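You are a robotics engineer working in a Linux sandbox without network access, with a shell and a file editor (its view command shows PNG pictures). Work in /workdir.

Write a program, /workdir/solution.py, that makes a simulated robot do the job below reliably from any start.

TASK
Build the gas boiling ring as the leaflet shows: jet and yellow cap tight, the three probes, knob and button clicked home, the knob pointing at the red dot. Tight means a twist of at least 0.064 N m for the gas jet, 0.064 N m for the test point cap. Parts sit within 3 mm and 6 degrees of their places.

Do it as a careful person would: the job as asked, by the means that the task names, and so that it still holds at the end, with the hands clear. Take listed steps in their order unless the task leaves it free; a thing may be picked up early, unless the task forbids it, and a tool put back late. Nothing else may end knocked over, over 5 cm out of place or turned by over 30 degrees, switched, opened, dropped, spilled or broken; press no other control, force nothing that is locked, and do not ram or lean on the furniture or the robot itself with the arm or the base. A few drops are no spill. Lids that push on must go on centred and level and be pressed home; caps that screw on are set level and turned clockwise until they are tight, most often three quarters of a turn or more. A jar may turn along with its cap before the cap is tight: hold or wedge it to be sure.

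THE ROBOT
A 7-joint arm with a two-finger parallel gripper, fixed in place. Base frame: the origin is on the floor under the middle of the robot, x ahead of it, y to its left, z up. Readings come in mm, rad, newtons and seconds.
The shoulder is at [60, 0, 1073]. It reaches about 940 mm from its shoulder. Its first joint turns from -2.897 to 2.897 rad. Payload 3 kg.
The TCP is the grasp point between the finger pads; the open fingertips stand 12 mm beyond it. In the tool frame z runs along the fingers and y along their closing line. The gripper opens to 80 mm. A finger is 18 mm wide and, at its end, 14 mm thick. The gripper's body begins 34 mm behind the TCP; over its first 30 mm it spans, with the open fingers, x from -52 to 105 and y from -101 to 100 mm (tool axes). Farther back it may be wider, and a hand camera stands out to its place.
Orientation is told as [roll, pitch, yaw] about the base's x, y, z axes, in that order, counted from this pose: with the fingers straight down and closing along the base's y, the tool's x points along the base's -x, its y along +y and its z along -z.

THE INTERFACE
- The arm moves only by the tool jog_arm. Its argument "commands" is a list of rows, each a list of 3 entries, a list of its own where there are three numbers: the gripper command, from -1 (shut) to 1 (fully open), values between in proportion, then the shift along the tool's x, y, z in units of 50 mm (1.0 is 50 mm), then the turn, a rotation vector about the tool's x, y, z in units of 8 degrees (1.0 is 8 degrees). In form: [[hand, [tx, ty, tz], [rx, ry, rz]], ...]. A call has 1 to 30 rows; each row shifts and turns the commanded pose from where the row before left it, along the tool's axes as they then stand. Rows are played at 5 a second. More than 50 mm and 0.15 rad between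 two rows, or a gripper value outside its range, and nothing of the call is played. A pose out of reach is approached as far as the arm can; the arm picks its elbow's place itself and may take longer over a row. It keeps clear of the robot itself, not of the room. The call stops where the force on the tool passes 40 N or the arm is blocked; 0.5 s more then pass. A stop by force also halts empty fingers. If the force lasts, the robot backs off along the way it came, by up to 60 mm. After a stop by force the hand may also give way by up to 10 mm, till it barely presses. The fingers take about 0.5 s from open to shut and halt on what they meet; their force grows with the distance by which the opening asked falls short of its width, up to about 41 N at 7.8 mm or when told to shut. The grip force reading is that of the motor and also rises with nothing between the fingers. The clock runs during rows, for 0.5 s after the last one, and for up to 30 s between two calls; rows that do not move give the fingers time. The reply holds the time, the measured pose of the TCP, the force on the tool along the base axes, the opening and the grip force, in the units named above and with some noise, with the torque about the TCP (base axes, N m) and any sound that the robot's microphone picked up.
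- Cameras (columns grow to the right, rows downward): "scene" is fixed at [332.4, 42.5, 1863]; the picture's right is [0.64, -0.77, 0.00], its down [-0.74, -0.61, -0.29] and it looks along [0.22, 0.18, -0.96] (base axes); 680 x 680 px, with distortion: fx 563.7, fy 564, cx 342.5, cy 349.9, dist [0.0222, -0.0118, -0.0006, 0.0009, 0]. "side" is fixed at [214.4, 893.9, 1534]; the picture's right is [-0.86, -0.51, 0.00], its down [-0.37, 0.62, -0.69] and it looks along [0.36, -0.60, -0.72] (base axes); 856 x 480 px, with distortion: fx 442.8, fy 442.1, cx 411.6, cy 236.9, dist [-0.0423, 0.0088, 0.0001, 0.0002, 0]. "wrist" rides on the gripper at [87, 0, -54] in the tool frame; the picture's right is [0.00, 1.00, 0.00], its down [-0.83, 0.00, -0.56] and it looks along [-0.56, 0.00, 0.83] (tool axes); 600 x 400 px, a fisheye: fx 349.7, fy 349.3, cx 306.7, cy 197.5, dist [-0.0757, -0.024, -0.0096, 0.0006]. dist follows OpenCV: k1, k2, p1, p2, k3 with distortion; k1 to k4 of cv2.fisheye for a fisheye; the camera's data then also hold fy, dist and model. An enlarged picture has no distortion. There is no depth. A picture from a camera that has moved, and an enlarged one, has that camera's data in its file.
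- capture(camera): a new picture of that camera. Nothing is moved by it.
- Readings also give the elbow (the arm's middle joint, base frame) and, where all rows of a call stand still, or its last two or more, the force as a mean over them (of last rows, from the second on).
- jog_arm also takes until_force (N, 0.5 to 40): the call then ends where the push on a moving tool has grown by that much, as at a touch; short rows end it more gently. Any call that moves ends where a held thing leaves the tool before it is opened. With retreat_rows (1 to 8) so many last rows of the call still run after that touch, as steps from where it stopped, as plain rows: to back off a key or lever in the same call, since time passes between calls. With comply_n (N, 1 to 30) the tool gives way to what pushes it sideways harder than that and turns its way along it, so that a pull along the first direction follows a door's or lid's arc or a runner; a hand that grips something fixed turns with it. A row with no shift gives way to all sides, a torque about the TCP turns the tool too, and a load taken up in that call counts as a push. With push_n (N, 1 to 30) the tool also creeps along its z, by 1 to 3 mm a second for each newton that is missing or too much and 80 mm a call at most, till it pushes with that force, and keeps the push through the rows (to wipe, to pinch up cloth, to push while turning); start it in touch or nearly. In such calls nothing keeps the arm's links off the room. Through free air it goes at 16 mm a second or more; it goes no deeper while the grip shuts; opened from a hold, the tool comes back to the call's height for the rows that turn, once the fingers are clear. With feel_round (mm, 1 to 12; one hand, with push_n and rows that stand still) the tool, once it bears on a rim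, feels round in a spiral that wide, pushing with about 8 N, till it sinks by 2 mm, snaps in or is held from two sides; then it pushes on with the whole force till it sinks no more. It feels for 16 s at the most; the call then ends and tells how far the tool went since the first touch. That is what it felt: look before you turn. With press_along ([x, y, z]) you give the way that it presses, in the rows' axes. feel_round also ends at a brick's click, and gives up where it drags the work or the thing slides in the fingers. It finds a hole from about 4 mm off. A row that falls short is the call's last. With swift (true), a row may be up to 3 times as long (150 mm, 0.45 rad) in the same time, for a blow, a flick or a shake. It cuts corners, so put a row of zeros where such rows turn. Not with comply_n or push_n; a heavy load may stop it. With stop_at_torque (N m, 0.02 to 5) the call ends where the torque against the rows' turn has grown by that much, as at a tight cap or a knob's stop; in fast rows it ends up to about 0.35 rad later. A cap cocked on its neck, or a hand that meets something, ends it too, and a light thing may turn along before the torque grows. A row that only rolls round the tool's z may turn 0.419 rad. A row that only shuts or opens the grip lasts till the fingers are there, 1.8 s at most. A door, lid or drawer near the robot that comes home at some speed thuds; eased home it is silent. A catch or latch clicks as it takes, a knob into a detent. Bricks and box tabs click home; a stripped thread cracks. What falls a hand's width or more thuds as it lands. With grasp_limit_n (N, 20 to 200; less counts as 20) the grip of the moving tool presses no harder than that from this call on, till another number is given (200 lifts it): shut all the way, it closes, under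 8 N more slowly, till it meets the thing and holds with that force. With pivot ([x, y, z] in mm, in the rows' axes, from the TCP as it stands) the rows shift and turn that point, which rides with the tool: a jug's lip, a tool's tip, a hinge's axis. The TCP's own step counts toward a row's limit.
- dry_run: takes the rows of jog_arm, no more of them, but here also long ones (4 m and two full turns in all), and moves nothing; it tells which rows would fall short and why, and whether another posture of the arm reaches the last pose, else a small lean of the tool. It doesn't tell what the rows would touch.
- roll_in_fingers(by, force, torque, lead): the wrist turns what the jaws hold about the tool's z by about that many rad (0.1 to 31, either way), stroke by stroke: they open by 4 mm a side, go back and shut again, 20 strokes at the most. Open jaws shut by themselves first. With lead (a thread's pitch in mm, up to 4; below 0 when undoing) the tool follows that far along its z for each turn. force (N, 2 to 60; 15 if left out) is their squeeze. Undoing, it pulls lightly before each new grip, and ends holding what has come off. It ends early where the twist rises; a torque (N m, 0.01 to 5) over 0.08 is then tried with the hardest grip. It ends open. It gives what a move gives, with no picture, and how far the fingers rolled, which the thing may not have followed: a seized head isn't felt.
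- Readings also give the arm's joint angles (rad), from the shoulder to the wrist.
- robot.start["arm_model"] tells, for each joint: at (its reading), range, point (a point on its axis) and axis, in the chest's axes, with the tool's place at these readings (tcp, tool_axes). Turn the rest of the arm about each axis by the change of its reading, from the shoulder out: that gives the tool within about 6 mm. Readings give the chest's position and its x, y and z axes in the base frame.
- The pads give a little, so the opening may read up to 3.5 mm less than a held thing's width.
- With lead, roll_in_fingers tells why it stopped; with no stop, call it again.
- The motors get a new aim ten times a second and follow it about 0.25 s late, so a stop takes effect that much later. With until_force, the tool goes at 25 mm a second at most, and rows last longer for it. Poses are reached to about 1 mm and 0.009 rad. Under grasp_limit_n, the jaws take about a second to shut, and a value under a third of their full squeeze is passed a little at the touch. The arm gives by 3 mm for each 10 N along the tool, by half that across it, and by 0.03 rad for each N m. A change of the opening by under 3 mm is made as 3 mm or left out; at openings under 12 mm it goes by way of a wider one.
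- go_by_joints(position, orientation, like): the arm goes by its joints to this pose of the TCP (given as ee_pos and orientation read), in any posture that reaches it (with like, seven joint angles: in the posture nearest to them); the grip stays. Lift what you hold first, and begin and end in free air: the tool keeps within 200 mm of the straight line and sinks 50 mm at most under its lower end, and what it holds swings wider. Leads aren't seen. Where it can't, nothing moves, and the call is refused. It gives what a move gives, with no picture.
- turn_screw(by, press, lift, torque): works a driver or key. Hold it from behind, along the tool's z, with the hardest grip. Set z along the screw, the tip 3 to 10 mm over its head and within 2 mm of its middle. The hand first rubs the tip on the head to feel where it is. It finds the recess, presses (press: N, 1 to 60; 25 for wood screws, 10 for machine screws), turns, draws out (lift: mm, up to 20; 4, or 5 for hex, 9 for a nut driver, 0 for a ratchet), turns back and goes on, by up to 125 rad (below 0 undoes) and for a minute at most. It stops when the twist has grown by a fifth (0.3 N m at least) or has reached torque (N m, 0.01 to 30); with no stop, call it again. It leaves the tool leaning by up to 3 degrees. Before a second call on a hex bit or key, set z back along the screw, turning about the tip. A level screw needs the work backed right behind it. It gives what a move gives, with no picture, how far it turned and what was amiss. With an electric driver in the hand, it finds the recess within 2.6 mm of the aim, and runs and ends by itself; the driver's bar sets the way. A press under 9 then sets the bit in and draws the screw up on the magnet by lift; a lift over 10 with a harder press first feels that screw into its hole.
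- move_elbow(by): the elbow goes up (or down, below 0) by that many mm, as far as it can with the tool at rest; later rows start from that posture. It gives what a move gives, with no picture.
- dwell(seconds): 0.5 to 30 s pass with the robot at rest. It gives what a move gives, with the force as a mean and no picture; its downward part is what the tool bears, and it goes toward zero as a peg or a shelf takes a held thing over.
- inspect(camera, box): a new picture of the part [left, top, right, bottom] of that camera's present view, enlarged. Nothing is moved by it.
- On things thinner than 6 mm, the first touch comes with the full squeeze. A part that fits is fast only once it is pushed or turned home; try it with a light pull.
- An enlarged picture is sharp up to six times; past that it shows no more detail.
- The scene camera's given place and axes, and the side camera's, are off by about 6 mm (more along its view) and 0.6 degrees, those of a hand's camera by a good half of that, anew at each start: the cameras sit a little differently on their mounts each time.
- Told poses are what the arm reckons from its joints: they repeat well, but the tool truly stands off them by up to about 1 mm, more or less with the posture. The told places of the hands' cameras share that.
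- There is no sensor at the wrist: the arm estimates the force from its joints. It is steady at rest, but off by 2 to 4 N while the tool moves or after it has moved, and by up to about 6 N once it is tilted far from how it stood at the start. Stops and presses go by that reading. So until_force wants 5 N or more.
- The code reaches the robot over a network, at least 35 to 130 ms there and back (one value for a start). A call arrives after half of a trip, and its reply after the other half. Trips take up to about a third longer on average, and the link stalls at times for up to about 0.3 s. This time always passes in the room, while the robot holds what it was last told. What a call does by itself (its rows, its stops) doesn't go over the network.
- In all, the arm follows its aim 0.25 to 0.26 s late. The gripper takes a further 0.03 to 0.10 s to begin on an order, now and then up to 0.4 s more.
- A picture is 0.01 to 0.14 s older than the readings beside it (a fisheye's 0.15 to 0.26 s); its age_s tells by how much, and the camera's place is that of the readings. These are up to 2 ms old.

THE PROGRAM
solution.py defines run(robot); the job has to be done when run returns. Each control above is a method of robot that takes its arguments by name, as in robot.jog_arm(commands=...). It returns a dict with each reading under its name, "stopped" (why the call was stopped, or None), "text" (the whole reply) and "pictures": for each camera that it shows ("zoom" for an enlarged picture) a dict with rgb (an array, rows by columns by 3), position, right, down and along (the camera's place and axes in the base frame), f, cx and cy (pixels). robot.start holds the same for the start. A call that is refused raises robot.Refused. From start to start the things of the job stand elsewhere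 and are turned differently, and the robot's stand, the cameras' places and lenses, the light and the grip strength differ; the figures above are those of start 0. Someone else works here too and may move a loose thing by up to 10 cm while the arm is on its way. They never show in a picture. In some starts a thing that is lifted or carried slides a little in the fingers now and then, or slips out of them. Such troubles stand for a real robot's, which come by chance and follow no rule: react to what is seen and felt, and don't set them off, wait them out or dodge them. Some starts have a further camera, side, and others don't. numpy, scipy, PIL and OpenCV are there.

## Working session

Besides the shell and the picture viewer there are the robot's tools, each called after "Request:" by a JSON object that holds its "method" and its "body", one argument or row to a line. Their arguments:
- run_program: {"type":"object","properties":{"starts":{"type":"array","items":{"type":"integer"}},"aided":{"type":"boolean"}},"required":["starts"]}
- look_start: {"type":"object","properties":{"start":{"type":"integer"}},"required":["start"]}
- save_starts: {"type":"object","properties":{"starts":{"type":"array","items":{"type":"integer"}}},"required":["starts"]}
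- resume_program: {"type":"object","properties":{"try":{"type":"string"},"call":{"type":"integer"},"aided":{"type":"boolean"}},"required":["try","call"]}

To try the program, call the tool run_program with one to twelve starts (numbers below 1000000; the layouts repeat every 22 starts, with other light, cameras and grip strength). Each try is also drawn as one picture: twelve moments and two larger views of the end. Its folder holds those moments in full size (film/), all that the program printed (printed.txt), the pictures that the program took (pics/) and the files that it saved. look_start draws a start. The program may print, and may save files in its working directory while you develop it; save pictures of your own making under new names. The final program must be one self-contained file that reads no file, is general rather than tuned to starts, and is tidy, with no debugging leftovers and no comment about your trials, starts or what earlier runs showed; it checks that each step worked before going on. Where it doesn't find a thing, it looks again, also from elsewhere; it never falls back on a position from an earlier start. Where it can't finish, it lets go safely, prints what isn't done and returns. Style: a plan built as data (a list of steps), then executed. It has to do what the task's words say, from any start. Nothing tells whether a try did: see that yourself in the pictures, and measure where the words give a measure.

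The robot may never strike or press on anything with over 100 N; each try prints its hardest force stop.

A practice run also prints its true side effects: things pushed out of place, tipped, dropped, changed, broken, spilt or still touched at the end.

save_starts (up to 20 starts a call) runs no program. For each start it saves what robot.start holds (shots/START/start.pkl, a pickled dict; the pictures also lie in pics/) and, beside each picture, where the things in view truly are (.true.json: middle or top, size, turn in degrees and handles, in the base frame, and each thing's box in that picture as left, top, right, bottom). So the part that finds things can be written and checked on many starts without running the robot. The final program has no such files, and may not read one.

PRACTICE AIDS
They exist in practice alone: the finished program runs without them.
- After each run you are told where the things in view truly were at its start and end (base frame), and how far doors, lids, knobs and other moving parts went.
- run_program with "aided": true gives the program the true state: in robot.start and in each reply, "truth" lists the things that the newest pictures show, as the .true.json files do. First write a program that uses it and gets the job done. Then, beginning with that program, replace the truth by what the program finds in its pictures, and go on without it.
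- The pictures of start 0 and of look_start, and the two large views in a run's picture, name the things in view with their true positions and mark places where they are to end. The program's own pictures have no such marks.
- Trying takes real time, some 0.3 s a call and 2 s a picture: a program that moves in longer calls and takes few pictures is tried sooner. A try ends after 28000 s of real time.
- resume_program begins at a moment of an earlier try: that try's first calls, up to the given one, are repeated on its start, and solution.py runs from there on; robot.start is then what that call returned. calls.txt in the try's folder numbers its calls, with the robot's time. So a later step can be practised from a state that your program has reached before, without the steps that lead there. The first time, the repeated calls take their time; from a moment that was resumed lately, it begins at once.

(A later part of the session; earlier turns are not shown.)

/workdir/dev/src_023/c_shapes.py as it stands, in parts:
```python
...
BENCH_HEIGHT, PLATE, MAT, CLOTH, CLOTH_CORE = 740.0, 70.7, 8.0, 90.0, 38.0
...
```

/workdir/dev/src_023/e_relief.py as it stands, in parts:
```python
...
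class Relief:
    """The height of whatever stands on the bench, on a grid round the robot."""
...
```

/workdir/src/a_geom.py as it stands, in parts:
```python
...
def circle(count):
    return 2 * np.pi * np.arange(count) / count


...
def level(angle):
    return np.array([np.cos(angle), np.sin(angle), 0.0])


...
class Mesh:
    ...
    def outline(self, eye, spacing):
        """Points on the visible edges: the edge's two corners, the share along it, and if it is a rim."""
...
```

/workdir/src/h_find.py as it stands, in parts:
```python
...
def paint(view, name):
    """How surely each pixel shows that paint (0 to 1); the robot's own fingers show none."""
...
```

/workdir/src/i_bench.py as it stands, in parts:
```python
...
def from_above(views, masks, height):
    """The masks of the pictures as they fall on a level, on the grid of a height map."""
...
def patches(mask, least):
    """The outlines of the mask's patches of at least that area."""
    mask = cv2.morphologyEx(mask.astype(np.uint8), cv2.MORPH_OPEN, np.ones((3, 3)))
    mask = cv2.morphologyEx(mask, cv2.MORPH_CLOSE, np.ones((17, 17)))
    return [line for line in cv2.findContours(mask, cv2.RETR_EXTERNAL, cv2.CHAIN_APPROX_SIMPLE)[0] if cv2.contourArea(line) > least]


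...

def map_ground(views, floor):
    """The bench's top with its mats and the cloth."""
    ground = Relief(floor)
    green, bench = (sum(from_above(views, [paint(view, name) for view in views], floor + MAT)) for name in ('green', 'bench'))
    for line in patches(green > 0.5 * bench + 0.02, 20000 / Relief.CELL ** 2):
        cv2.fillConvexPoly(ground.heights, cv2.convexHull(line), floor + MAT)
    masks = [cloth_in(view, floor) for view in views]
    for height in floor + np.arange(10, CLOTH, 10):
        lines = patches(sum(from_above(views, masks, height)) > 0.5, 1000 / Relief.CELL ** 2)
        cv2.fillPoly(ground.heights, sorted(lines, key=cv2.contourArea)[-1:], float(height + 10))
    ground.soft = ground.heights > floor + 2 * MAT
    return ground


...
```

```bash
cd /workdir && cat src/j_hand.py src/k_scout.py
```

```text
# ---------------------------------------------------------------- moving the hand over the bench

HEADROOM, TOUCH = 10.0, 7.0
TURNS = np.array([spin(Z, angle) for angle in circle(24)])


def arch(heights):
    """The lowest line that bends only downward and passes over all the heights."""
    marks, top = np.arange(len(heights)), heights.copy()
    for first, last in itertools.combinations(marks, 2):
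        top = np.maximum(top, np.interp(marks, [first, last], heights[[first, last]], -np.inf, -np.inf))
    return top


def alike(tools, other):
    return np.all(np.abs(tools - other)[..., :3, :] < [0.35, 0.35, 0.35, 7], axis=(-2, -1))


@dataclass
class Grip:
    cost: float
    width: float = None
    tool: np.ndarray = None


def best_grip(batches, entries, exits):
    """The best hold that takes a part from its place to a goal; its cost is infinite where there is none."""
    best = Grip(np.inf)
    for batch in batches:
        if batch[0].cost < best.cost and np.isfinite(exits(batch)).any():
            tools, costs = entries(batch)
            costs = costs + exits(batch)
            if costs.min() < best.cost:
                best = Grip(costs.min(), batch[0].width, tools[np.argmin(costs)])
    return best


class Hand:
    """Moves the gripper, and the part in it, clear of what stands on the bench."""

    def __init__(self, arm, bench):
        self.arm, self.bench = arm, bench
        self.held, self.width, self.origin = None, 0.0, None

    @property
    def carried(self):
        """The held part's pose in the room."""
        return self.arm.tool @ self.held.pose

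    def safe_heights(self, tools):
        relief = self.bench.relief()
        room = np.minimum(relief.hand_room(tools, self.arm.opening, 12), relief.arm_room(self.arm.posture(tools), 12))
        if self.held:
            room = np.minimum(room, relief.room(apply(tools @ self.held.pose, self.held.kind.mesh.cloud(4.0)), 12))
        return tools[:, 2, 3] + HEADROOM - room

    def rise(self, height=0.0):
        """Lifts the tool straight up by so much, or more till it is clear of its neighbours."""
        tool = self.arm.tool
        height = max(height, self.safe_heights(tool[None])[0] - tool[2, 3])
        if height > 2:
            self.arm.move(raised(tool, height), step=12 if self.held else 25)

    def approach(self, target):
        """Goes to the target, or as low over it as is safe from the side."""
        arm = self.arm
        self.rise()
        way = arm.between(arm.tool, target, 10 if self.held else 13, 0.042)
        heights = self.safe_heights(way)
        heights[1:-1] = ndimage.maximum_filter1d(heights, 3)[1:-1]
        heights[[0, -1]] = np.maximum(heights, way[:, 2, 3])[[0, -1]]
        way[:, 2, 3] = arch(heights)
        arm.move(*way[:0:-3][::-1])
        if abs(arm.reading['joint angles'][2]) > 0.8:
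            arm.call('move_elbow', by=200)
        if np.linalg.norm((arm.tool - way[-1])[:3, 3]) > 1.5:
            arm.move(way[-1])

    def lower(self, target, force=TOUCH):
        """Sinks straight to the target, or till something resists; gives how far over it the tool stays."""
        arm = self.arm
        gap = (arm.tool - target)[2, 3]
        miss = inverse(arm.tool) @ raised(target, gap)
        if np.linalg.norm(miss[:3, 3]) > 6 or np.linalg.norm(rotvec(miss)) > 0.1:
            raise Hitch('the arm does not reach the place')
        for height, step in ((max(gap - 2, 0), 2.0), (12.0, 5.0), (4.0, 2.0), (0.0, 2.0)):
            if (height < gap - 1 or not height) and arm.follow([raised(target, height)], step, until_force=force):
                break
        return (arm.tool - target)[2, 3]

    def press(self, force, harder=False, **options):
        """Presses straight down till something clicks or the time is up, and takes the load off again."""
        arm = self.arm
        down = (arm.tool[:3, :3].T @ -Z).tolist()
        for _ in range(1 if options else 2):
            if not arm.heard:
                arm.call('jog_arm', commands=arm.still(12), push_n=force, press_along=down, **options)
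        if harder and not arm.heard:
            arm.follow([raised(arm.tool, -2)], 0.5, until_force=6)
        if arm.reading['force'][2] > 12:
            arm.move(raised(arm.tool, 0.02 * arm.reading['force'][2]))

    def grasp(self, part, width):
        """Shuts on the part, and checks that it is between the fingers."""
        self.arm.set_jaws(0)
        if not part.kind.least < self.arm.opening < 1.04 * width + 1.3:
            raise Hitch(f'the fingers shut on {self.arm.opening:.1f} mm, not on the {part.kind.name}')
        self.bench.loose.remove(part)
        self.origin = part.pose
        self.held, self.width = Part(part.kind, inverse(self.arm.tool) @ part.pose), self.arm.opening

    def release(self):
        """Opens a little; gives the part as it is left."""
        part = Part(self.held.kind, self.carried, 1.0)
        self.held = None
        self.arm.set_jaws(self.width + 9)
        return part

    def has_lost_it(self):
        return self.arm.opening < self.held.kind.least

    def costs(self, relief, tools, width, gap):
        """How poor each tool pose is for holding something of that width; infinite where the hand has no room."""
        shape, tools, opening = tools.shape[:-2], tools.reshape(-1, 4, 4), min(width + gap, 80)
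        costs = np.where((tools[:, 2, 2] < -0.3) & (np.abs(tools[:, 2, 1]) < 0.5), 4 * tools[:, 2, 1] ** 2, np.inf)

        def barred(room):
            return np.where(room < 0.7, np.inf, 0)

        def of_arm(tools):
            posture = self.arm.posture(tools)
            return 2 * posture.strain + barred(relief.arm_room(posture, 2))

        def of_hand(tools):
            room = np.minimum(relief.hand_room(tools, opening, 2), relief.room(apply(tools, fingers(round(width)).cloud(3.0)), 0))
            wide = relief.hand_room(tools, opening, 6, 2)
            return barred(room) + 0.5 * ramp(room, 3, 0.7) + ramp(room - wide, 0, 4) * ramp(wide, 3, 0)

        for stage in (lambda tools: barred(relief.hand_room(tools, opening, 2, 20)), of_arm, of_hand):
            left = np.isfinite(costs)
            if left.any():
                costs[left] += stage(tools[left])
        return costs.reshape(shape)

    def entries(self, relief, part, shunned=(), near=None):
        """A function that gives, for a batch of holds, the best tool pose to take the part with each, and its cost."""
        spins = part.kind.spins()

        @functools.cache
        def judge(batch):
            tools = np.array([part.pose @ spins[:hold.sides] @ hold.at for hold in batch])
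            costs = self.costs(relief, tools, batch[0].width, 16) + [[hold.cost] for hold in batch]
            costs += sum(2 * alike(tools, other) for other in shunned)
            if near is not None:
                costs += np.linalg.norm((tools - near)[..., :3, :3], axis=(-2, -1))
            return tools[np.arange(len(batch)), costs.argmin(axis=1)], costs.min(axis=1)
        return judge

    def exits(self, relief, goals):
        """A function that tells how poor each hold of a batch is for setting a part down at the best of the goals."""
        return functools.cache(lambda batch: self.costs(
            relief, np.array([goals @ hold.at for hold in batch]), batch[0].width, 9).min(axis=1))

    def plan_grip(self, part, goals, shunned=(), near=None, anyhow=False):
        relief = self.bench.relief(without=part)
        return best_grip(part.batches(anyhow), self.entries(relief, part, shunned, near), self.exits(relief, goals))

    def plan_halt(self, part, goals):
        """Poses in which the part can be set down, to be taken again for one of the goals or for a further halt."""
        relief, kind, batches = self.bench.relief(without=part), part.kind, part.batches(anyhow=True)
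        here, onward = self.entries(relief, part), self.exits(relief, goals)
        places = self.bench.free_places(relief, kind.mesh.size / 2 + 10, self.arm.shoulder)
        standing = [resting(kind, np.eye(4), place, relief) for place in places if not kind.holder]
        lying = [resting(kind, spin(Z, yaw) @ fall, place, relief)
                 for place in places for fall in kind.falls if fall[2, 2] > -0.9 for yaw in circle(8)]
        to_stand = self.exits(relief, np.reshape([T @ TURNS[::2] for T in standing[:3]], (-1, 4, 4)))
        for halts, exits in ((standing, onward), (lying, onward), (lying, to_stand)):
            costs = [best_grip(kind.batches, self.entries(relief, Part(kind, T)), exits).cost for T in halts]
            for cost, T in sorted(zip(costs, halts), key=lambda pair: pair[0])[:16]:
                poses = T @ (kind.spins() if halts is lying else TURNS)
                if np.isfinite(cost) and np.isfinite(best_grip(batches, here, self.exits(relief, poses)).cost):
                    return poses
        for place in places:
            poses = np.array([resting(kind, turn @ pose(turn=part.pose[:3, :3]), place, relief) for turn in TURNS])
            if np.isfinite(best_grip(batches, here, self.exits(relief, poses)).cost):
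                return poses
        raise Hitch(f'no hold takes the {kind.name} to its seat')

    def plan_placing(self, goals, shunned=()):
        """The goal at which the hand has the best place, holding the part as it does."""
        tools = goals @ inverse(self.held.pose)
        relief = self.bench.relief()
        for lift in (0, 1.5, 3):
            costs = self.costs(relief, raised(tools, lift), self.width + 1.2, 9)
            if np.isfinite(costs.min()):
                costs += sum(2 * alike(tools, other) for other in shunned)
                return goals[np.argmin(costs + 0.1 * np.abs(self.arm.posture(tools).roll + 0.785))]
        raise Hitch(f'the hand has no room to set the {self.held.kind.name} down')


# ---------------------------------------------------------------- looking

SURVEYS = ([(-450, -110, 0.35), (-260, -10, 0.35), (260, -40, 0.35), (450, -50, 0.35), (500, 90, 0)],
           [(-330, -190, 0.35), (-400, 80, 0.35), (380, 100, 0.2), (330, -180, 0.35), (0, -200, 0.35)],
           [(-560, -60, 0.35), (-230, 120, 0.2), (0, 0, 0.2), (230, 120, 0.2), (560, -100, 0.35)])


class Scout:
    """Looks with the hand's camera, and keeps what is known of the bench up to date."""

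    def __init__(self, hand, kinds):
        self.hand, self.bench, self.eyes, self.kinds = hand, hand.bench, Eyes(hand.arm), kinds
        self.surveys = itertools.cycle(SURVEYS)

    def look(self, point, distance, radius, slant=0.45, unlike=()):
        self.hand.approach(self.eyes.viewpoint(self.bench.relief(), point, distance, slant, unlike))
        return self.eyes.zoom(point, radius)

    def find_site(self):
        """Finds the base and the leaflet behind it, and how the camera sits."""
        bench, arm = self.bench, self.hand.arm
        for azimuth in (0, 0.45, -0.45, 0.9, -0.9, 1.35, -1.35, 0.2, -0.2, 0.7, -0.7):
            guess = arm.shoulder * [1, 1, 0] + 600 * level(azimuth) + (BENCH_HEIGHT + PLATE) * Z
            base, score = find_base(self.look(guess, 560, 300, 0.3), guess)
            if score > 0.27:
                break
        else:
            raise Hitch('the base is not to be seen')
        bench.base = base
        over = self.look(bench.place(0, 60) + PLATE * Z, 560, 300, 0.3)
        bench.base = find_base(over, base[:3, 3])[0]
        self.eyes.cast = over.cast = colour_cast(bench.base, [over])
        over.kept.clear()
        front = pose(bench.place(0, 143), heading(bench.place(1, 0) - bench.place(0, 0)) * Z)
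        leaflet, score = find_leaflet(over, front)
        bench.leaflet = [leaflet] if score > 0.25 else [front @ spot(x, 10) for x in (-150, 150)]
        bench.furnish(Relief(BENCH_HEIGHT + 100))
        if not self.hand.held:
            arm.set_jaws(30)
        views = []
        for slant in (0.6, 0.6, 0.3):
            views.append(self.look(apply(bench.base, (0, -30, 0)), 240, 150, slant, views))
        bench.base, self.eyes.mount, score = calibrate(bench.base, views)
        if score < 0.2:
            raise Hitch('the base is not clearly seen')
        self.plate, self.eyes.cast = bench.base[2, 3], colour_cast(bench.base, [over, *views])

    def missing(self):
        """The kinds of the parts whose places are not known."""
        wanted = list(self.kinds)
        for part in self.bench.loose + self.bench.built() + [self.hand.held]:
            if part and part.kind in wanted:
                wanted.remove(part.kind)
        return wanted

    def collect(self, views, fallen):
        """Notes the missing parts that the pictures show; a doubtful or contested one gets a closer look."""
        bench, wanted = self.bench, self.missing()
        parts = find_parts(views, bench.ground, bench.blocks(90 if fallen else 30), wanted, bench.loose + bench.built(), fallen)
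        parts = [part for part in parts if bench.admits(part)]
        bench.loose += parts
        contested = {kind for kind in wanted if sum(part.kind is kind for part in parts) > wanted.count(kind)}
        for part in parts:
            if (part.score < SURE or part.kind in contested) and not self.examine(part):
                part.score = 0
        for part in sorted(parts, key=lambda part: -part.score):
            if not part.score or part.kind not in wanted:
                bench.loose.remove(part)
                continue
            wanted.remove(part.kind)
            if part.kind.holder and part.pose[2, 2] > 0.95:
                bench.holders.append((part.kind.holder, part.pose))

    def survey(self, fallen):
        """Looks the bench over, from other places each time."""
        bench = self.bench
        views = [self.look(bench.place(right, away), 420, 250, slant) for right, away, slant in next(self.surveys)]
        if bench.ground.floor > self.plate:
            bench.furnish(map_ground(views, self.plate - PLATE))
        self.collect(views, fallen)

    def stock(self):
        """Finds the loose parts; looks again for those that do not stand as they should."""
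        self.hand.arm.set_jaws(80)
        for fallen in (False, True):
            if self.missing():
                self.survey(fallen)

    def refine(self, part, views, radius):
        """Sets the part's pose from the pictures, if the last one shows it; tells whether it does."""
        kind = part.kind
        T, scores = recognise(kind, views, part.middle, radius, self.bench.ground, (False, True), [part.pose],
                              self.bench.screens(part.middle, part))
        seen = scores[-1] > SEEN and self.bench.admits(Part(kind, T))
        if seen:
            part.pose, part.score = T, scores[-1]
        return seen

    def examine(self, part, views=()):
        """A close picture of the part from another side than the given ones, or None where it is not near its noted place."""
        size = part.kind.mesh.size
        view = self.look(part.middle, 190 + 0.5 * size, 45 + 0.55 * size, unlike=views)
        return view if self.refine(part, [*views, view], 20) else None

    def locate(self, kind, choose):
        """The loose part of that kind that the function chooses, with a fresh picture of it."""
        bench = self.bench
        for _ in range(2 * len(SURVEYS) + 1):
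            parts = [part for part in bench.loose if part.kind is kind]
            if not parts:
                self.survey(True)
                continue
            part = choose(parts)
            view = self.examine(part)
            if view:
                return part, view
            view = self.look(part.middle, 330, 190, 0.35)
            bench.loose.remove(part)
            self.collect([view], True)
        raise Hitch(f'the {kind.name} is not to be seen')

    def follow_base(self, view):
        """Sets the base's pose anew from a close picture."""
        bench = self.bench
        start = raised(bench.base, self.plate - bench.base[2, 3])
        screens = bench.screens(bench.base[:3, 3]) + ([(self.hand.held.kind.mesh, self.hand.carried)] if self.hand.held else [])
        T, support = fit(BASE, start, [view], [3, 3, 0.4, 1e-3, 1e-3, 0.01], (4, 2.5, 1.5, 1, 0.7), screens, 600)
        if support[0] < 0.12:
            self.find_site()
            raise Hitch('the base has moved')
        bench.base = T

    def gauge(self, doubt=0.1):
        """Measures how the part sits in the fingers; gives the picture.

        It is taken to have sunk or swung only where the picture bears that out better by more than the doubt."""
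        held = self.hand.held
        kind, wide = held.kind, held.kind is SPILL_RING
        view = self.eyes.zoom(self.hand.arm.tool[:3, 3] + 0.3 * (self.hand.carried - self.hand.arm.tool)[:3, 3], 100)
        frame = pose(view.tool[:3, 3], (heading(view.tool[:3, 1]) - np.pi / 2) * Z)
        before = inverse(frame) @ view.tool @ held.pose

        def best_of(sinks, swings, turns, spread):
            for sink, angle, turn, twist in itertools.product(sinks, swings, turns, kind.twists):
                start = frame @ pose(-sink * Z, angle * Y) @ spin(Z, turn) @ before @ twist
                T, support = fit(kind.mesh, start, [view], spread, (3, 1.8, 1, 0.6), frame=frame, colour=kind.paint)
                yield likeness(kind, kind.mesh, T, [view], support)[0] - 0.005 * abs(sink) - 0.1 * abs(angle), T

        score, T = max(best_of([0], [0], [0], [0.5, 0.3, 0.8, 0.003, 0.003, 0.05]), key=lambda pair: pair[0])
        for sinks, swings in (((0, 3, -2), (0, 0.15, -0.15)), ((0, 4, 8, 12), np.arange(-1.35, 1.4, 0.3))):
            turns, spread = (0, -0.07, 0.07, -0.14, 0.14)[:5 if wide else 1], [0.25, 0.7, 2.5, 0.08 if wide else 0.02, 0.1, 0.1]
            other = max(best_of(sinks, swings, turns, spread), key=lambda pair: pair[0])
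            if other[0] > score + (0 if wide else doubt * ramp(score, 0, 2 * SEEN)):
                score, T = other
            if score > 2 * SEEN:
                break
        if score < 0.7 * SEEN:
            raise Hitch(f'the {kind.name} is not seen in the fingers')
        held.pose = inverse(view.tool) @ T
        return view

    def seat_of(self, step, views):
        """Where the step's part is found near its seat, in the base's frame, and how surely."""
        bench, kind = self.bench, step.kind
        screens = [(part.kind.mesh, part.pose) for part in bench.built()] + [(BASE, bench.base)]
        found = [fit(kind.mesh, raised(bench.base @ step.seat @ turn, height), views, [0.7, 0.7, 3, 0.05, 0.05, 0.2],
                     (2.5, 1.5, 1, 0.6), screens, colour=kind.paint)
                 for height in (0, 3.5, step.mouth) for turn in kind.twists]
        scores = [likeness(kind, kind.mesh, T, views, supports, screens).mean() for T, supports in found]
        return inverse(bench.base) @ found[np.argmax(scores)][0], max(scores)
```

```bash
cd /workdir && cat src/l_job.py dev/trace.py dev/sum.sh dev/build.py; ls dev runs
```

```text
# ---------------------------------------------------------------- the job

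@dataclass(eq=False)
class Step:
    """A part, its seat in the base's frame, how far over the seat it first meets the base, and what makes it fast."""
    name: str
    kind: Kind
    seat: np.ndarray
    mouth: float
    fix: str


PLAN = [
    Step('gas jet', JET, spot(0, 0, 12.1), 8.7, 'screw'),
    Step('test point cap', YELLOW_CAP, spot(*TEST_POINT, 4.8), 9, 'screw'),
    Step('igniter', IGNITER, spot(*PROBE_SEATS['left']), 12, 'click'),
    Step('thermocouple', THERMOCOUPLE, spot(*PROBE_SEATS['front']), 12, 'click'),
    Step('pilot burner', PILOT, spot(*PROBE_SEATS['right']), 12, 'click'),
    Step('spill ring', SPILL_RING, spot(0, 0), 7.9, 'lay'),
    Step('burner body', BODY, spot(0, 0), 12.1, 'lay'),
    Step('flame ring', FLAME_RING, spot(0, 0, 37), 7, 'lay'),
    Step('burner cap', BURNER_CAP, spot(0, 0, 50.3), 5.7, 'lay'),
    *[Step(f'pan rest {number}', PAN_REST, corner, 25.9, 'lay') for number, corner in enumerate(CORNERS, 1)],
    Step('knob bezel', BEZEL, spot(*SPINDLE), 8.5, 'lay'),
    Step('gas knob', KNOB, spot(*SPINDLE, 8.5), 9.3, 'click'),
    Step('spark button', BUTTON, spot(*STEM, 3.8), 7.9, 'click'),
]
ATTEMPTS, TWIST, PITCH, THREAD = 12, 0.09, 1.25, 3.7


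class Fitter:
    """Carries out the steps of a plan."""

    def __init__(self, robot, plan):
        self.arm, self.bench = Arm(robot), Bench()
        self.hand = Hand(self.arm, self.bench)
        self.scout = Scout(self.hand, [step.kind for step in plan])
        self.plan, self.shunned = plan, []

    def prepare(self):
        """Finds the base and the parts; tells whether there is a base to build on."""
        scout = self.scout
        for stage in (scout.find_site, scout.stock):
            for _ in range(3):
                try:
                    stage()
                    break
                except Hitch as trouble:
                    print(f'looking round: {trouble}')
            else:
                return False
        return True

    def goals(self, step):
        """The poses in which the part may be left on its seat."""
        turns = TURNS[:1] if step.kind.order == 1 else TURNS
        return raised(self.bench.base @ step.seat @ turns, THREAD * (step.fix == 'screw'))

    def pick(self, part, view, goals, anyhow=False):
        """Takes the part with a hold that suits one of the goals; tells whether there is such a hold."""
        arm, hand = self.arm, self.hand
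        tool, views = None, [view]
        for _ in range(4):
            grip = hand.plan_grip(part, goals, self.shunned, tool, anyhow)
            if np.isinf(grip.cost):
                return False
            if tool is not None and alike(grip.tool, tool):
                break
            tool = grip.tool
            hand.approach(raised(tool @ pose(-45 * Z), 10))
            arm.set_jaws(grip.width + 16)
            view = self.scout.eyes.zoom(part.middle, 22 + 0.6 * part.kind.mesh.size)
            if not self.scout.refine(part, [*views, view], 8):
                view = self.scout.examine(part, views)
            if not view:
                raise Hitch(f'the {part.kind.name} is no longer where it was seen')
            views.append(view)
        self.shunned.append(grip.tool)
        hand.approach(grip.tool)
        gap = hand.lower(grip.tool)
        if gap > 3:
            raise Hitch(f'the fingers met something {gap:.0f} mm over the {part.kind.name}')
        hand.grasp(part, grip.width)
        hand.rise(8)
        return True

    def set_down(self, goals, look=True):
        """Leaves the held part at one of the poses."""
        hand = self.hand
        goal = hand.plan_placing(goals)
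        hand.approach(raised(goal, 25) @ inverse(hand.held.pose))
        if look and goal[2, 2] > 0.9:
            self.scout.gauge()
        tool = raised(goal, -2) @ inverse(hand.held.pose)
        hand.approach(tool)
        if hand.lower(tool) > 12 and look:
            raise Hitch(f'the {hand.held.kind.name} met something over the bench')
        self.let_go()

    def put_aside(self):
        """Leaves the held part at a free place, turned as it lay before or else as it hangs now."""
        hand, kind, relief = self.hand, self.hand.held.kind, self.bench.relief()
        places = self.bench.free_places(relief, kind.mesh.size / 2 + 10, self.arm.shoulder)
        for lie in (hand.origin, hand.carried):
            goals = [resting(kind, turn @ pose(turn=lie[:3, :3]), place, relief) for place in places for turn in TURNS]
            if goals and hand.held:
                with contextlib.suppress(Hitch):
                    self.set_down(np.array(goals), look=False)
        if hand.held:
            self.set_down(hand.origin[None], look=False)

    def regauge(self):
        """Measures the held part afresh, over a free place where nothing else is seen behind it."""
        arm, hand = self.arm, self.hand
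        for place in self.bench.free_places(self.bench.relief(), 20, arm.shoulder)[:1]:
            turn = heading(place - arm.shoulder) - heading(hand.carried[:3, 3] - arm.shoulder)
            hand.approach(pose(place + 20 * Z, turn * Z) @ pose(turn=hand.carried[:3, :3]) @ inverse(hand.held.pose))
        self.scout.gauge(doubt=0.02)

    def choose(self, step, parts):
        """The one of like parts that suits this step, and leaves those that suit the later ones."""
        seat = apply(self.bench.base @ step.seat, step.kind.mesh.middle)
        nearest = min(parts, key=lambda part: np.linalg.norm(part.middle - seat))
        if len(parts) == 1 or np.linalg.norm(nearest.middle - seat) < 60:
            return nearest
        steps = [other for other in self.plan[self.plan.index(step):] if other.kind is step.kind][:len(parts)]
        costs = [[min(self.hand.plan_grip(part, self.goals(other)).cost, 50) for part in parts] for other in steps]
        return parts[optimize.linear_sum_assignment(costs)[1][0]]

    def fetch(self, step):
        """Takes the step's part, by way of another place where no one hold will do."""
        for _ in range(3):
            part, view = self.scout.locate(step.kind, functools.partial(self.choose, step))
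            if self.pick(part, view, self.goals(step)):
                return
            halts = self.hand.plan_halt(part, self.goals(step))
            if self.pick(part, view, halts, anyhow=True):
                self.set_down(halts)
        raise Hitch(f'no hold takes the {step.kind.name} to its seat')

    def offer(self, step):
        """Brings the held part onto its seat as far as it goes freely; gives how far over the seat it stays."""
        arm, hand, bench = self.arm, self.hand, self.bench
        goal = hand.plan_placing(self.goals(step), self.shunned)
        self.shunned.append(goal @ inverse(hand.held.pose))
        arm.heard.clear()
        goal = pose(step.seat[:3, 3], (inverse(bench.base) @ goal)[:3, :3])

        def tool(height):
            return raised(bench.base @ goal, height) @ inverse(hand.held.pose)

        hand.approach(tool(step.mouth + 25))
        self.scout.follow_base(self.scout.gauge())
        hand.approach(tool(step.mouth + 15))
        if hand.lower(tool(step.mouth + 5)) > 3:
            raise Hitch(f'the {step.name} met something over its seat')
        self.scout.follow_base(self.scout.gauge())
        height = hand.lower(tool(-2)) - 2
        if step.mouth + 3 > height > step.mouth - 2.5:
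            hand.press(8, feel_round=4)
            height = (arm.tool - tool(0))[2, 3]
        if step.fix == 'lay' and step.mouth - 1.5 > height > 2.5:
            height = hand.lower(raised(arm.tool, -height - 2), 2.5 * TOUCH) - 2
        if height > (2.5 if step.fix == 'lay' else step.mouth - 2.5):
            raise Hitch(f'the {step.name} stays {height:.1f} mm over its seat')
        return height

    def let_go(self):
        self.bench.loose.append(self.hand.release())

    def lay(self, step, height):
        self.let_go()

    def click(self, step, height):
        """Presses the part home; if it doesn't click, lets it settle and presses again, harder."""
        arm, hand = self.arm, self.hand
        for attempt in range(3):
            if attempt:
                arm.set_jaws(hand.width + 9)
                arm.set_jaws(0)
            hand.press(30, harder=attempt > 0)
            if arm.heard:
                return self.let_go()
        raise Hitch(f'the {step.name} does not click')

    def screw(self, step, height):
        arm, hand = self.arm, self.hand
        self.let_go()
        part = self.bench.loose[-1]
        at = self.bench.base @ step.seat
        tools = np.array([raised(at @ spin(Z, a), height + 15) @ DOWN for a in circle(24)])
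        tool = tools[np.argmin(arm.posture(tools).strain + np.abs(arm.posture(tools).roll + 1.5))]
        hand.approach(raised(tool, 40))
        arm.set_jaws(28)
        view = self.scout.eyes.zoom(part.middle, 60)
        self.scout.follow_base(view)
        tool = shifted(tool, (self.bench.base @ step.seat - at)[:3, 3])
        hand.approach(tool)
        hand.lower(tool)
        for _ in range(4):
            reply = arm.call('roll_in_fingers', by=25, force=20, torque=TWIST, lead=PITCH)
            if 'rose to the torque' in reply['text']:
                break
        else:
            raise Hitch(f'the {step.name} does not get tight')

    def confirm(self, step):
        """Looks whether the part sits in its place."""
        bench, scout = self.bench, self.scout
        part = bench.loose[-1]
        self.hand.rise(60)
        views = [scout.eyes.zoom(part.middle, 55 + 0.4 * step.kind.mesh.size)]
        scout.follow_base(views[0])
        for attempt in range(2):
            at, score = scout.seat_of(step, views)
            miss = inverse(step.seat) @ at
            turn = np.linalg.norm(rotvec(miss)) if step.kind.order == 1 else angle_between(miss[:3, 2], Z)
            if score > SEEN and np.linalg.norm(miss[:2, 3]) < 2.2 and -4 < miss[2, 3] < 2 and turn < 0.08:
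                bench.loose.remove(part)
                bench.fitted[step] = at
                return
            if not attempt:
                views.append(scout.look(part.middle, 190, 60 + 0.4 * step.kind.mesh.size, 0.7, views))
        if score > SEEN:
            part.pose = bench.base @ at
        raise Hitch(f'the {step.name} does not sit right')

    def recover(self):
        """Brings the hand clear after a hitch, and notes where a lost part may have fallen."""
        hand = self.hand
        if hand.held and hand.has_lost_it():
            part = hand.release()
            part.pose = resting(part.kind, np.eye(4), part.middle, self.bench.ground)
            self.bench.loose.append(part)
        elif not hand.held:
            self.arm.set_jaws(self.arm.opening + 9)
        hand.rise(20)

    def perform(self, step):
        """Tells whether the step got done."""
        hand, offers = self.hand, 0
        self.shunned = []
        for attempt in range(ATTEMPTS):
            try:
                if attempt:
                    self.recover()
                if hand.held and (not offers or offers >= (6 if step.kind.holder else 3)):
                    self.put_aside()
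                if hand.held and offers % 2:
                    self.regauge()
                if not hand.held:
                    offers = 0
                    self.fetch(step)
                offers += 1
                getattr(self, step.fix)(step, self.offer(step))
                self.confirm(step)
                return True
            except Hitch as trouble:
                print(f'{step.name}: {trouble}')
        return False

    def withdraw(self):
        """Puts down what is still in the fingers, and lifts the hand clear."""
        hand = self.hand
        for _ in range(3):
            try:
                self.recover()
                if hand.held:
                    self.put_aside()
                return hand.rise(80)
            except Hitch as trouble:
                print(f'withdrawing: {trouble}')


def run(robot):
    fitter = Fitter(robot, PLAN)
    left = list(PLAN)
    if fitter.prepare():
        while left and fitter.perform(left[0]):
            left.pop(0)
        fitter.withdraw()
    print('Not done: ' + ', '.join(step.name for step in left) if left else 'The boiling ring is built.')
# development wrapper: logs to trace.txt, saves views
import pickle, time, traceback, os
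np.set_printoptions(precision=1, suppress=True, linewidth=200)
_log = open('trace.txt', 'w'); _t0 = time.time(); _S = dict(n=0, truth={}, views=[], fitter=None)
def LOG(*a):
    print(f"[{_S['n']}]", *a, file=_log, flush=True)
def _wrap(cls, name, after):
    inner = getattr(cls, name)
    def outer(self, *a, **k):
        r = inner(self, *a, **k); after(self, r, *a, **k); return r
    setattr(cls, name, outer)
def _call(self, r, control, **k):
    _S['n'] += 1
    for t in r.get('truth', []):
        old = [v for key, v in _S['truth'].items() if key[0] == t['name']]
        if old:
            o = min(old, key=lambda v: np.linalg.norm(np.subtract(v['centre'], t['centre'])))
            d = np.subtract(t['centre'], o['centre']); f = _S['fitter']
            if np.linalg.norm(d) > 1.5 and not (t['name'] == 'pan rest' and 50 < np.linalg.norm(d)) and not (f and f.hand.held and f.hand.held.kind.name == t['name']):
                LOG('   MOVED', t['name'], d, 'tilt', o['tilt'], t['tilt'])
        _S['truth'] = {key: v for key, v in _S['truth'].items() if key[0] != t['name'] or t['name'] == 'pan rest'}
        _S['truth'][(t['name'], round(t['centre'][0] / 25), round(t['centre'][1] / 25))] = t
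    odd = [l.replace('the force on the tool changed by as much as was asked', 'touch').split('; the commanded')[0] for l in r['text'].split('\n') if l.startswith(('heard', 'stopped', 'rolled', 'note')) or 'short' in l]
    if control not in ('jog_arm', 'inspect') or odd or 'push_n' in k:
        LOG('   ', control, {a: b for a, b in k.items() if a in ('push_n', 'until_force', 'feel_round')}, r.get('ee_pos'), 'F', r.get('force'), 'w', r.get('grip_width'), odd)
_wrap(Arm, 'call', _call)
def _err(kind, T):
    ts = [t for t in _S['truth'].values() if t['name'] == kind.name]
    m = apply(T, kind.mesh.middle); tilt = np.degrees(angle_between(T[:3, 2], Z))
    if not ts: return f'at {m} tilt {tilt:.0f}'
    t = min(ts, key=lambda t: np.linalg.norm(m - t['centre']))
    return f"at {m} tilt {tilt:.0f} err {m - t['centre']} truetilt {t['tilt']}"
def _keep(tag, view, solids):
    d = {k: v for k, v in view.__dict__.items() if k not in ('kept', 'rgb')}
    _S['views'].append((view.number, tag, d, solids))
def _zoom(self, view, *a, **k): view.number = _S['n']; _S['view'] = view
_wrap(Eyes, 'zoom', _zoom)
_find_base = find_base
def find_base(view, guess):
    T, s = _find_base(view, guess); LOG('find_base', T[:3, 3], f'{s:.2f}'); _keep('base', view, [('base', T)]); return T, s
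_calibrate = calibrate
def calibrate(base, views):
    T, M, s = _calibrate(base, views); LOG('calibrate', T[:3, 3], M[:3, 3], rotvec(M) * 1000, f'{s:.2f}')
    for v in views: _keep('cal', v, [('base', T)])
    return T, M, s
_find_parts = find_parts
def find_parts(views, *a):
    t = time.time(); P = _find_parts(views, *a)
    LOG(f'find_parts {time.time() - t:.0f}s wanted {len(a[2])} found {len(P)}')
    for p in P: LOG('     ', p.kind.name, f'{p.score:.2f}', _err(p.kind, p.pose))
    for v in views: _keep('tile', v, [(p.kind.name, p.pose) for p in P])
    return P
def _refine(self, r, part, views, radius):
    LOG('  refine', part.kind.name, r, f'{part.score:.2f}', _err(part.kind, part.pose)); _keep('refine', views[-1], [(part.kind.name, part.pose)])
_wrap(Scout, 'refine', _refine)
def _plan(self, r, part, *a, **k):
    if r.tool is None: return LOG('  plan none')
    at = inverse(part.pose) @ r.tool
    LOG('  plan', f'cost {r.cost:.1f} at {at[:3, 3]} hold lean {np.degrees(angle_between(-at[:3, 2], Z)):.0f} tool x {r.tool[:3, 0]} z {r.tool[:3, 2]}')
_wrap(Hand, 'plan_halt', lambda self, r, *a: LOG('  HALT', r[0][:3, 3], r[0][:3, 2]))
_wrap(Hand, 'plan_grip', _plan)
_wrap(Hand, 'lower', lambda self, r, *a, **k: LOG(f'  lower {r:.1f}', (self.arm.tool - a[0])[:2, 3], 'F', self.arm.reading['force']))
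_wrap(Hand, 'grasp', lambda self, r, part, w: LOG(f'  grasp {self.arm.opening:.1f}/{w}', self.held.pose[:3, 3]))
_fit = fit
def fit(mesh, T, views, *a, **k):
    r = _fit(mesh, T, views, *a, **k)
    if mesh is BASE: _S['base'] = (views[-1], r[1][0], (r[0] - T)[:3, 3])
    return r
_likeness = likeness
def likeness(*a):
    r = _likeness(*a); _S.setdefault('like', []).append(r.mean()); return r
_gauge = Scout.gauge
def gauge(self, *a, **k):
    before = self.hand.held.pose.copy(); _S['like'] = []
    try: return _gauge(self, *a, **k)
    finally:
        after = self.hand.held.pose
        LOG('  gauge', (after - before)[:3, 3], np.degrees(rotvec(after @ inverse(before))), f"{_S['like'][0]:.2f} {max(_S['like']):.2f} n{len(_S['like'])}", _err(self.hand.held.kind, self.hand.carried))
        _keep('gauge', _S['view'], [(self.hand.held.kind.name, self.hand.carried), ('base', self.bench.base)])
Scout.gauge = gauge
_wrap(Scout, 'follow_base', lambda self, r, view: LOG(f"     base {_S['base'][1]:.2f}", _S['base'][2]))
def _seat(self, r, step, views):
    m = inverse(step.seat) @ r[0]
    LOG('  seat', step.name, m[:3, 3], np.degrees(rotvec(m)), f"{r[1]:.2f}"); _keep('seat', views[-1], [(step.kind.name, self.bench.base @ r[0]), ('base', self.bench.base)])
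_wrap(Scout, 'seat_of', _seat)
_wrap(Fitter, 'offer', lambda self, r, step: LOG(f'  offer {r:.1f}'))
_wrap(Fitter, 'recover', lambda self, r: LOG('  RECOVERED', bool(self.hand.held)))
def _performed(self, r, step):
    LOG('STEP', step.name, r, f"clock {self.arm.reading['clock']:.0f} real {time.time() - _t0:.0f}")
_wrap(Fitter, 'perform', _performed)
_wrap(Fitter, '__init__', lambda self, r, *a: _S.update(fitter=self))
_init = Hitch.__init__
Hitch.__init__ = lambda self, *a: (LOG('HITCH', *a), _init(self, *a))[1]
_run = run
def run(robot):
    try: _run(robot)
    except Exception: LOG(traceback.format_exc()); print(traceback.format_exc()[-600:])
    pickle.dump(_S['views'], open('views.pkl', 'wb'))
def _prepared(self, r):
    b = self.bench
    pickle.dump(dict(base=b.base, leaflet=b.leaflet, floor=b.ground.floor, heights=b.ground.heights.astype(np.float16), loose=[(p.kind.name, p.pose) for p in b.loose]), open('bench.pkl', 'wb'))
_wrap(Fitter, 'prepare', _prepared)
#!/bin/bash
# short digest of the traces of a run number
for d in runs/$1_start*; do echo "== $d $(grep -c 'STEP.*True' $d/trace.txt) steps, $(grep STEP $d/trace.txt | tail -1 | cut -d' ' -f2-)"; grep -E "HITCH|HALT|Error|False|feel_round|thud|crack|find_parts|MOVED" $d/trace.txt | grep -vE "MOVED.*\[ ?-?[0-4]\. +-?[0-4]\. +-?[0-4]\.\]|RECOVERED" | cut -c1-${3:-130} | head -${2:-25}; done
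import glob,sys
s=''.join(open(f).read() for f in sorted(glob.glob('/workdir/src/*.py')))
for extra in sys.argv[1:]: s+='\n\n'+open(extra).read()
open('/workdir/solution.py','w').write(s)
print(len(s.split('\n')),'lines')
dev:
base3.pkl
build.py
collect.py
colours.py
cols.pkl
crop.py
e1.py
e2.py
e3.py
e4.py
e5.py
e6.py
e7.py
e8.py
first.py
fitbase.py
fitfing.py
fithand.py
fitparts.py
gauges.py
ground.py
lib.py
mont.py
mounts3.pkl
near.py
pfit.py
show.py
showlog.py
src_023
sum.sh
t1.py
t10.py
t11.py
t12.py
t13.py
t14.py
t15.py
t16.py
t17.py
t18.py
t2.py
t3.py
t4.py
t5.py
t6.py
t7.py
t8.py
t9.py
trace.py
x0.py

runs:
003_start0
004_start0
005_start3
006_start3
007_start3
008_start3
009_start3
010_start3
011_start3
012_start3
013_start0
013_start4
014_start10
014_start14
014_start18
014_start2
014_start8
014_start9
015_start3
016_start3
017_start3
018_start3
019_start0
019_start3
020_start0
020_start1
020_start11
020_start19
020_start5
020_start8
021_start5
022_start5
023_start11
023_start19
023_start5
023_start8
024_start19
024_start2
024_start4
024_start8
```

View /workdir/start0/pics/000_scene.png

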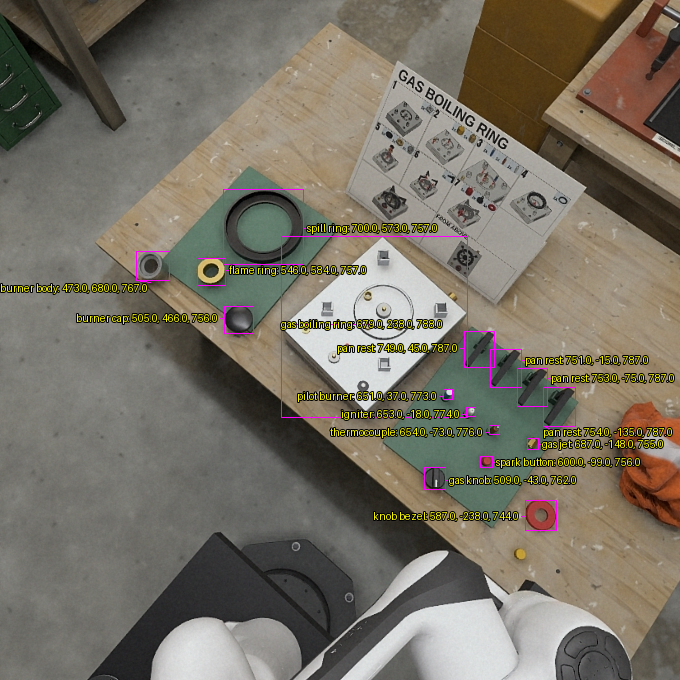

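```bash
cd /workdir && cat dev/ground.py dev/lib.py dev/t15.py dev/t18.py dev/near.py; nproc; free -m
```

```text
from t15 import *
ims=[]
for run in sys.argv[1:]:
    F,V,T,TR=redo(run); b=F.bench; c=b.place(0,0); i,j=b.ground.cells(c)
    num=sum(from_above(T,[v.rgb.astype(np.float32)*paint(v,'clear')[...,None] for v in T],748)); den=sum(from_above(T,[paint(v,'clear') for v in T],748))
    im=np.uint8(np.clip(num/(den[...,None]+1e-3),0,255)); m=np.uint8(np.abs(b.ground.heights-b.ground.floor-8)<1)
    im[(m>0)&(cv2.erode(m,np.ones((3,3)))==0)]=(255,0,255)
    m=np.uint8(b.ground.heights>b.ground.floor+20); im[(m>0)&(cv2.erode(m,np.ones((3,3)))==0)]=(0,0,255)
    r=b.place(1,0)-c; a=b.place(0,1)-c
    g=c+np.arange(-700,700,1.5)[None,:,None]*r+np.arange(330,-370,-1.5)[:,None,None]*a
    ims.append(im[b.ground.cells(g)])
while len(ims)%2: ims.append(ims[0]*0)
cv2.imwrite('v/a.png',np.vstack([np.hstack(ims[i:i+2]) for i in range(0,len(ims),2)])[...,::-1])
import glob,pickle,sys,os,json,time
sys.path.insert(0,'/workdir/dev')
from mont import mont
for _f in sorted(glob.glob('/workdir/src/*.py')):
    exec(compile(open(_f).read(),_f,'exec'))
np.set_printoptions(precision=2,suppress=True,linewidth=170)
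def draw(view,mesh,T,count=700,im=None,screens=(),col=None):
    im=view.rgb.copy() if im is None else im
    t=Trace(view,mesh,T,0.5,count,screens)
    if not len(t.points): return im
    m,w=t.match(apply(inverse(view.camera)@T,t.points),max(0.25,1/t.scale))
    for p,ww in zip(t.pixels,w):
        cv2.circle(im,(int(p[0]*8),int(p[1]*8)),8,col or ((0,255,0) if ww>0.15 else (255,0,255)),-1,cv2.LINE_AA,3)
    return im
def asview(d):
    v=View.__new__(View); v.cast=(0,0); v.__dict__.update(d); v.kept={}; return v
def loadlog(run):
    log,truth=pickle.load(open(run+'/log.pkl','rb')); return [(n,asview(d)) for n,d in log],truth
# redo calibration, ground and survey on logged runs
from show import *
import resource
KK={k.name:k for k in list(globals().values()) if isinstance(k,Kind)}
def truth(n):
    T=[]
    for f in sorted(glob.glob(f'shots/{n%22}/pics/*.true.json')):
        U=json.load(open(f)); U=U if isinstance(U,list) else U['things']
        T+=[u for u in U if not any(t['name']==u['name'] and np.linalg.norm(np.subtract(t['centre'],u['centre']))<9 for t in T)]
    return T
def redo(run):
    n=int(run.split('start')[1]); V=views(run); C=[v for _,t,v,s in V if t=='cal'][:3]; over,s=[(v,s) for _,t,v,s in V if t=='base'][-1]
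    class R: start=pickle.load(open(f'shots/{n%22}/start.pkl','rb'))
    F=Fitter(R,PLAN); b=F.bench
    b.base,M,sc=calibrate(s[0][1],C); cast=colour_cast(b.base,C+[over])
    for _,t,v,s in V: v.camera=v.told@M; v.cast=cast; v.kept={}
    front = pose(b.place(0, 143), heading(b.place(1, 0) - b.place(0, 0)) * Z); b.leaflet=[find_leaflet(over,front)[0]]
    T=list({v.number:v for _,t,v,s in V if t=='tile'}.values())[:5]; b.furnish(map_ground(T,b.base[2,3]-PLATE))
    return F,V,T,truth(n)
def err(p,TR):
    ts=[t for t in TR if t['name']==p.kind.name]
    if not ts: return '?'
    t=min(ts,key=lambda t:np.linalg.norm(p.middle-t['centre'])); return f"{np.linalg.norm(p.middle-t['centre']):.0f}/{np.degrees(angle_between(p.pose[:3,2],Z))-t['tilt']:.0f}"
if __name__=='__main__':
  for run in sys.argv[1:]:
    F,V,T,TR=redo(run); b=F.bench; t0=time.time()
    b.loose=find_parts(T,b.ground,b.blocks(30),[s.kind for s in PLAN],[],False)
    print(run[-7:],f'z {b.base[2,3]:.1f}',len(b.loose),' '.join(f'{p.kind.name[-4:]}:{p.score:.2f}/{err(p,TR)}' for p in b.loose),f'{time.time()-t0:.0f}s',resource.getrusage(0).ru_maxrss//1000,'MB',flush=True)
    pickle.dump([(p.kind.name,p.pose,p.score) for p in b.loose],open(run+'/loose.pkl','wb'))
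from t15 import *
ims=[];labels=[]
for run in sys.argv[2:]:
    F,V,T,TR=redo(run); b=F.bench; kind=KK[sys.argv[1]]; t=[t for t in TR if t['name']==kind.name][0]
    place=np.r_[t['centre'][:2],748.]
    for v in T:
        p=v.project(place+25*Z)
        if not v.inside(p,15): continue
        P,s=recognise(kind,[v],place,12,b.ground,(False,),tries=2)
        m=sorted([(round(float(sc),3),round(float(np.linalg.norm(apply(Q,kind.mesh.middle)-t['centre'])))) for sc,Q in sweep(v,kind,b.ground,b.blocks(30),kind.lies(False)[:1])])[::-1]
        print(run[-7:],v.number,f'{s[0]:.2f} share {paint_share(v,kind.stub,P,kind.paint):.2f} open {in_the_open(v,kind,P,b.ground):.2f}',m[:7],[x for x in m if x[1]<8])
        A=np.array([[3,0,150-3*p[0]],[0,3,150-3*p[1]]]); ims+=[cv2.warpAffine(x,A,(300,300),flags=cv2.INTER_CUBIC) for x in (v.rgb,np.uint8(paint(v,kind.paint)*255))]; labels+=[run[-7:],'']
mont(ims,8,220,'v/a.png',labels)
# crops round a solid: near.py kindname tags cols size run...
from show import *
name,tags,cols,size=sys.argv[1].split(','),sys.argv[2].split(','),int(sys.argv[3]),int(sys.argv[4]); ims=[];labels=[]
for run in sys.argv[5:]:
    run,_,only=run.partition(':')
    for n,tag,v,solids in views(glob.glob('runs/'+run)[0]):
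        if tag in tags and solids[0][0] in name and (not only or str(n) in only.split(',')):
            k,T=solids[0]; m=KINDS[k]; P=v.project(apply(T,m.corners)); c=(P.min(0)+P.max(0))/2; r=np.ptp(P,axis=0).max()*0.62
            s=size/(2*r); A=np.array([[s,0,(r-c[0])*s],[0,s,(r-c[1])*s]])
            im=cv2.warpAffine((255*(v.rgb/255.)**0.7).astype(np.uint8),A,(size,size),flags=cv2.INTER_CUBIC)
            t=Trace(v,m,T,0.5,130,hand_screens(v))
            for p in t.pixels: cv2.circle(im,tuple(int(x*8) for x in A@[*p,1]),9,(255,0,255),-1,cv2.LINE_AA,3)
            ims.append(im); labels.append(f'{run[-7:]} {n}')
mont(ims,cols,size,'v/a.png',labels)
2
               total        used        free      shared  buff/cache   available
Mem:            3984         351        3387          13         469        3632
Swap:              0           0           0
```

```bash
cd /workdir && python - <<'EOF'
import re
s=open('src/i_bench.py').read()
old='''def map_ground(views, floor):
    """The bench's top with its mats and the cloth."""
    ground = Relief(floor)
    green, bench = (sum(from_above(views, [paint(view, name) for view in views], floor + MAT)) for name in ('green', 'bench'))
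    for line in patches(green > 0.5 * bench + 0.02, 20000 / Relief.CELL ** 2):
        cv2.fillConvexPoly(ground.heights, cv2.convexHull(line), floor + MAT)
'''
new='''def rectangle(line):
    """The corners of the rectangle whose sides run along the most of an outline."""
    points, found = line[:, 0] - line[:, 0].mean(axis=0), []
    for angle in np.radians(np.arange(0, 90, 0.5)):
        ways = np.array([level(angle + quarter)[:2] for quarter in circle(4)])
        votes = [ndimage.gaussian_filter1d(np.bincount(np.rint(reach[reach > 0.7 * reach.max()]).astype(int)) * 1.0, 0.8, mode='constant')
                 for reach in ways @ points.T]
        sides = ways * [[np.argmax(vote)] for vote in votes]
        found.append((sum(map(max, votes)), sides + np.roll(sides, 1, axis=0)))
    return np.rint(max(found, key=lambda pair: pair[0])[1] + line[:, 0].mean(axis=0)).astype(np.int32)


def map_ground(views, floor):
    """The bench's top with its mats and the cloth."""
    ground = Relief(floor)
    green, bench = (sum(from_above(views, [paint(view, name) for view in views], floor + MAT)) for name in ('green', 'bench'))
    for line in patches(green > 0.5 * bench + 0.02, 20000 / Relief.CELL ** 2):
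        cv2.fillConvexPoly(ground.heights, rectangle(line), floor + MAT)
'''
assert old in s
s=s.replace(old,new).replace('cv2.CHAIN_APPROX_SIMPLE','cv2.CHAIN_APPROX_NONE')
open('src/i_bench.py','w').write(s)
EOF
cd /workdir && time python dev/ground.py runs/024_start2 runs/024_start4 runs/024_start8 runs/024_start19 runs/023_start11 runs/023_start5
```

```text
real	0m37.446s
user	1m1.221s
sys	0m1.315s
```

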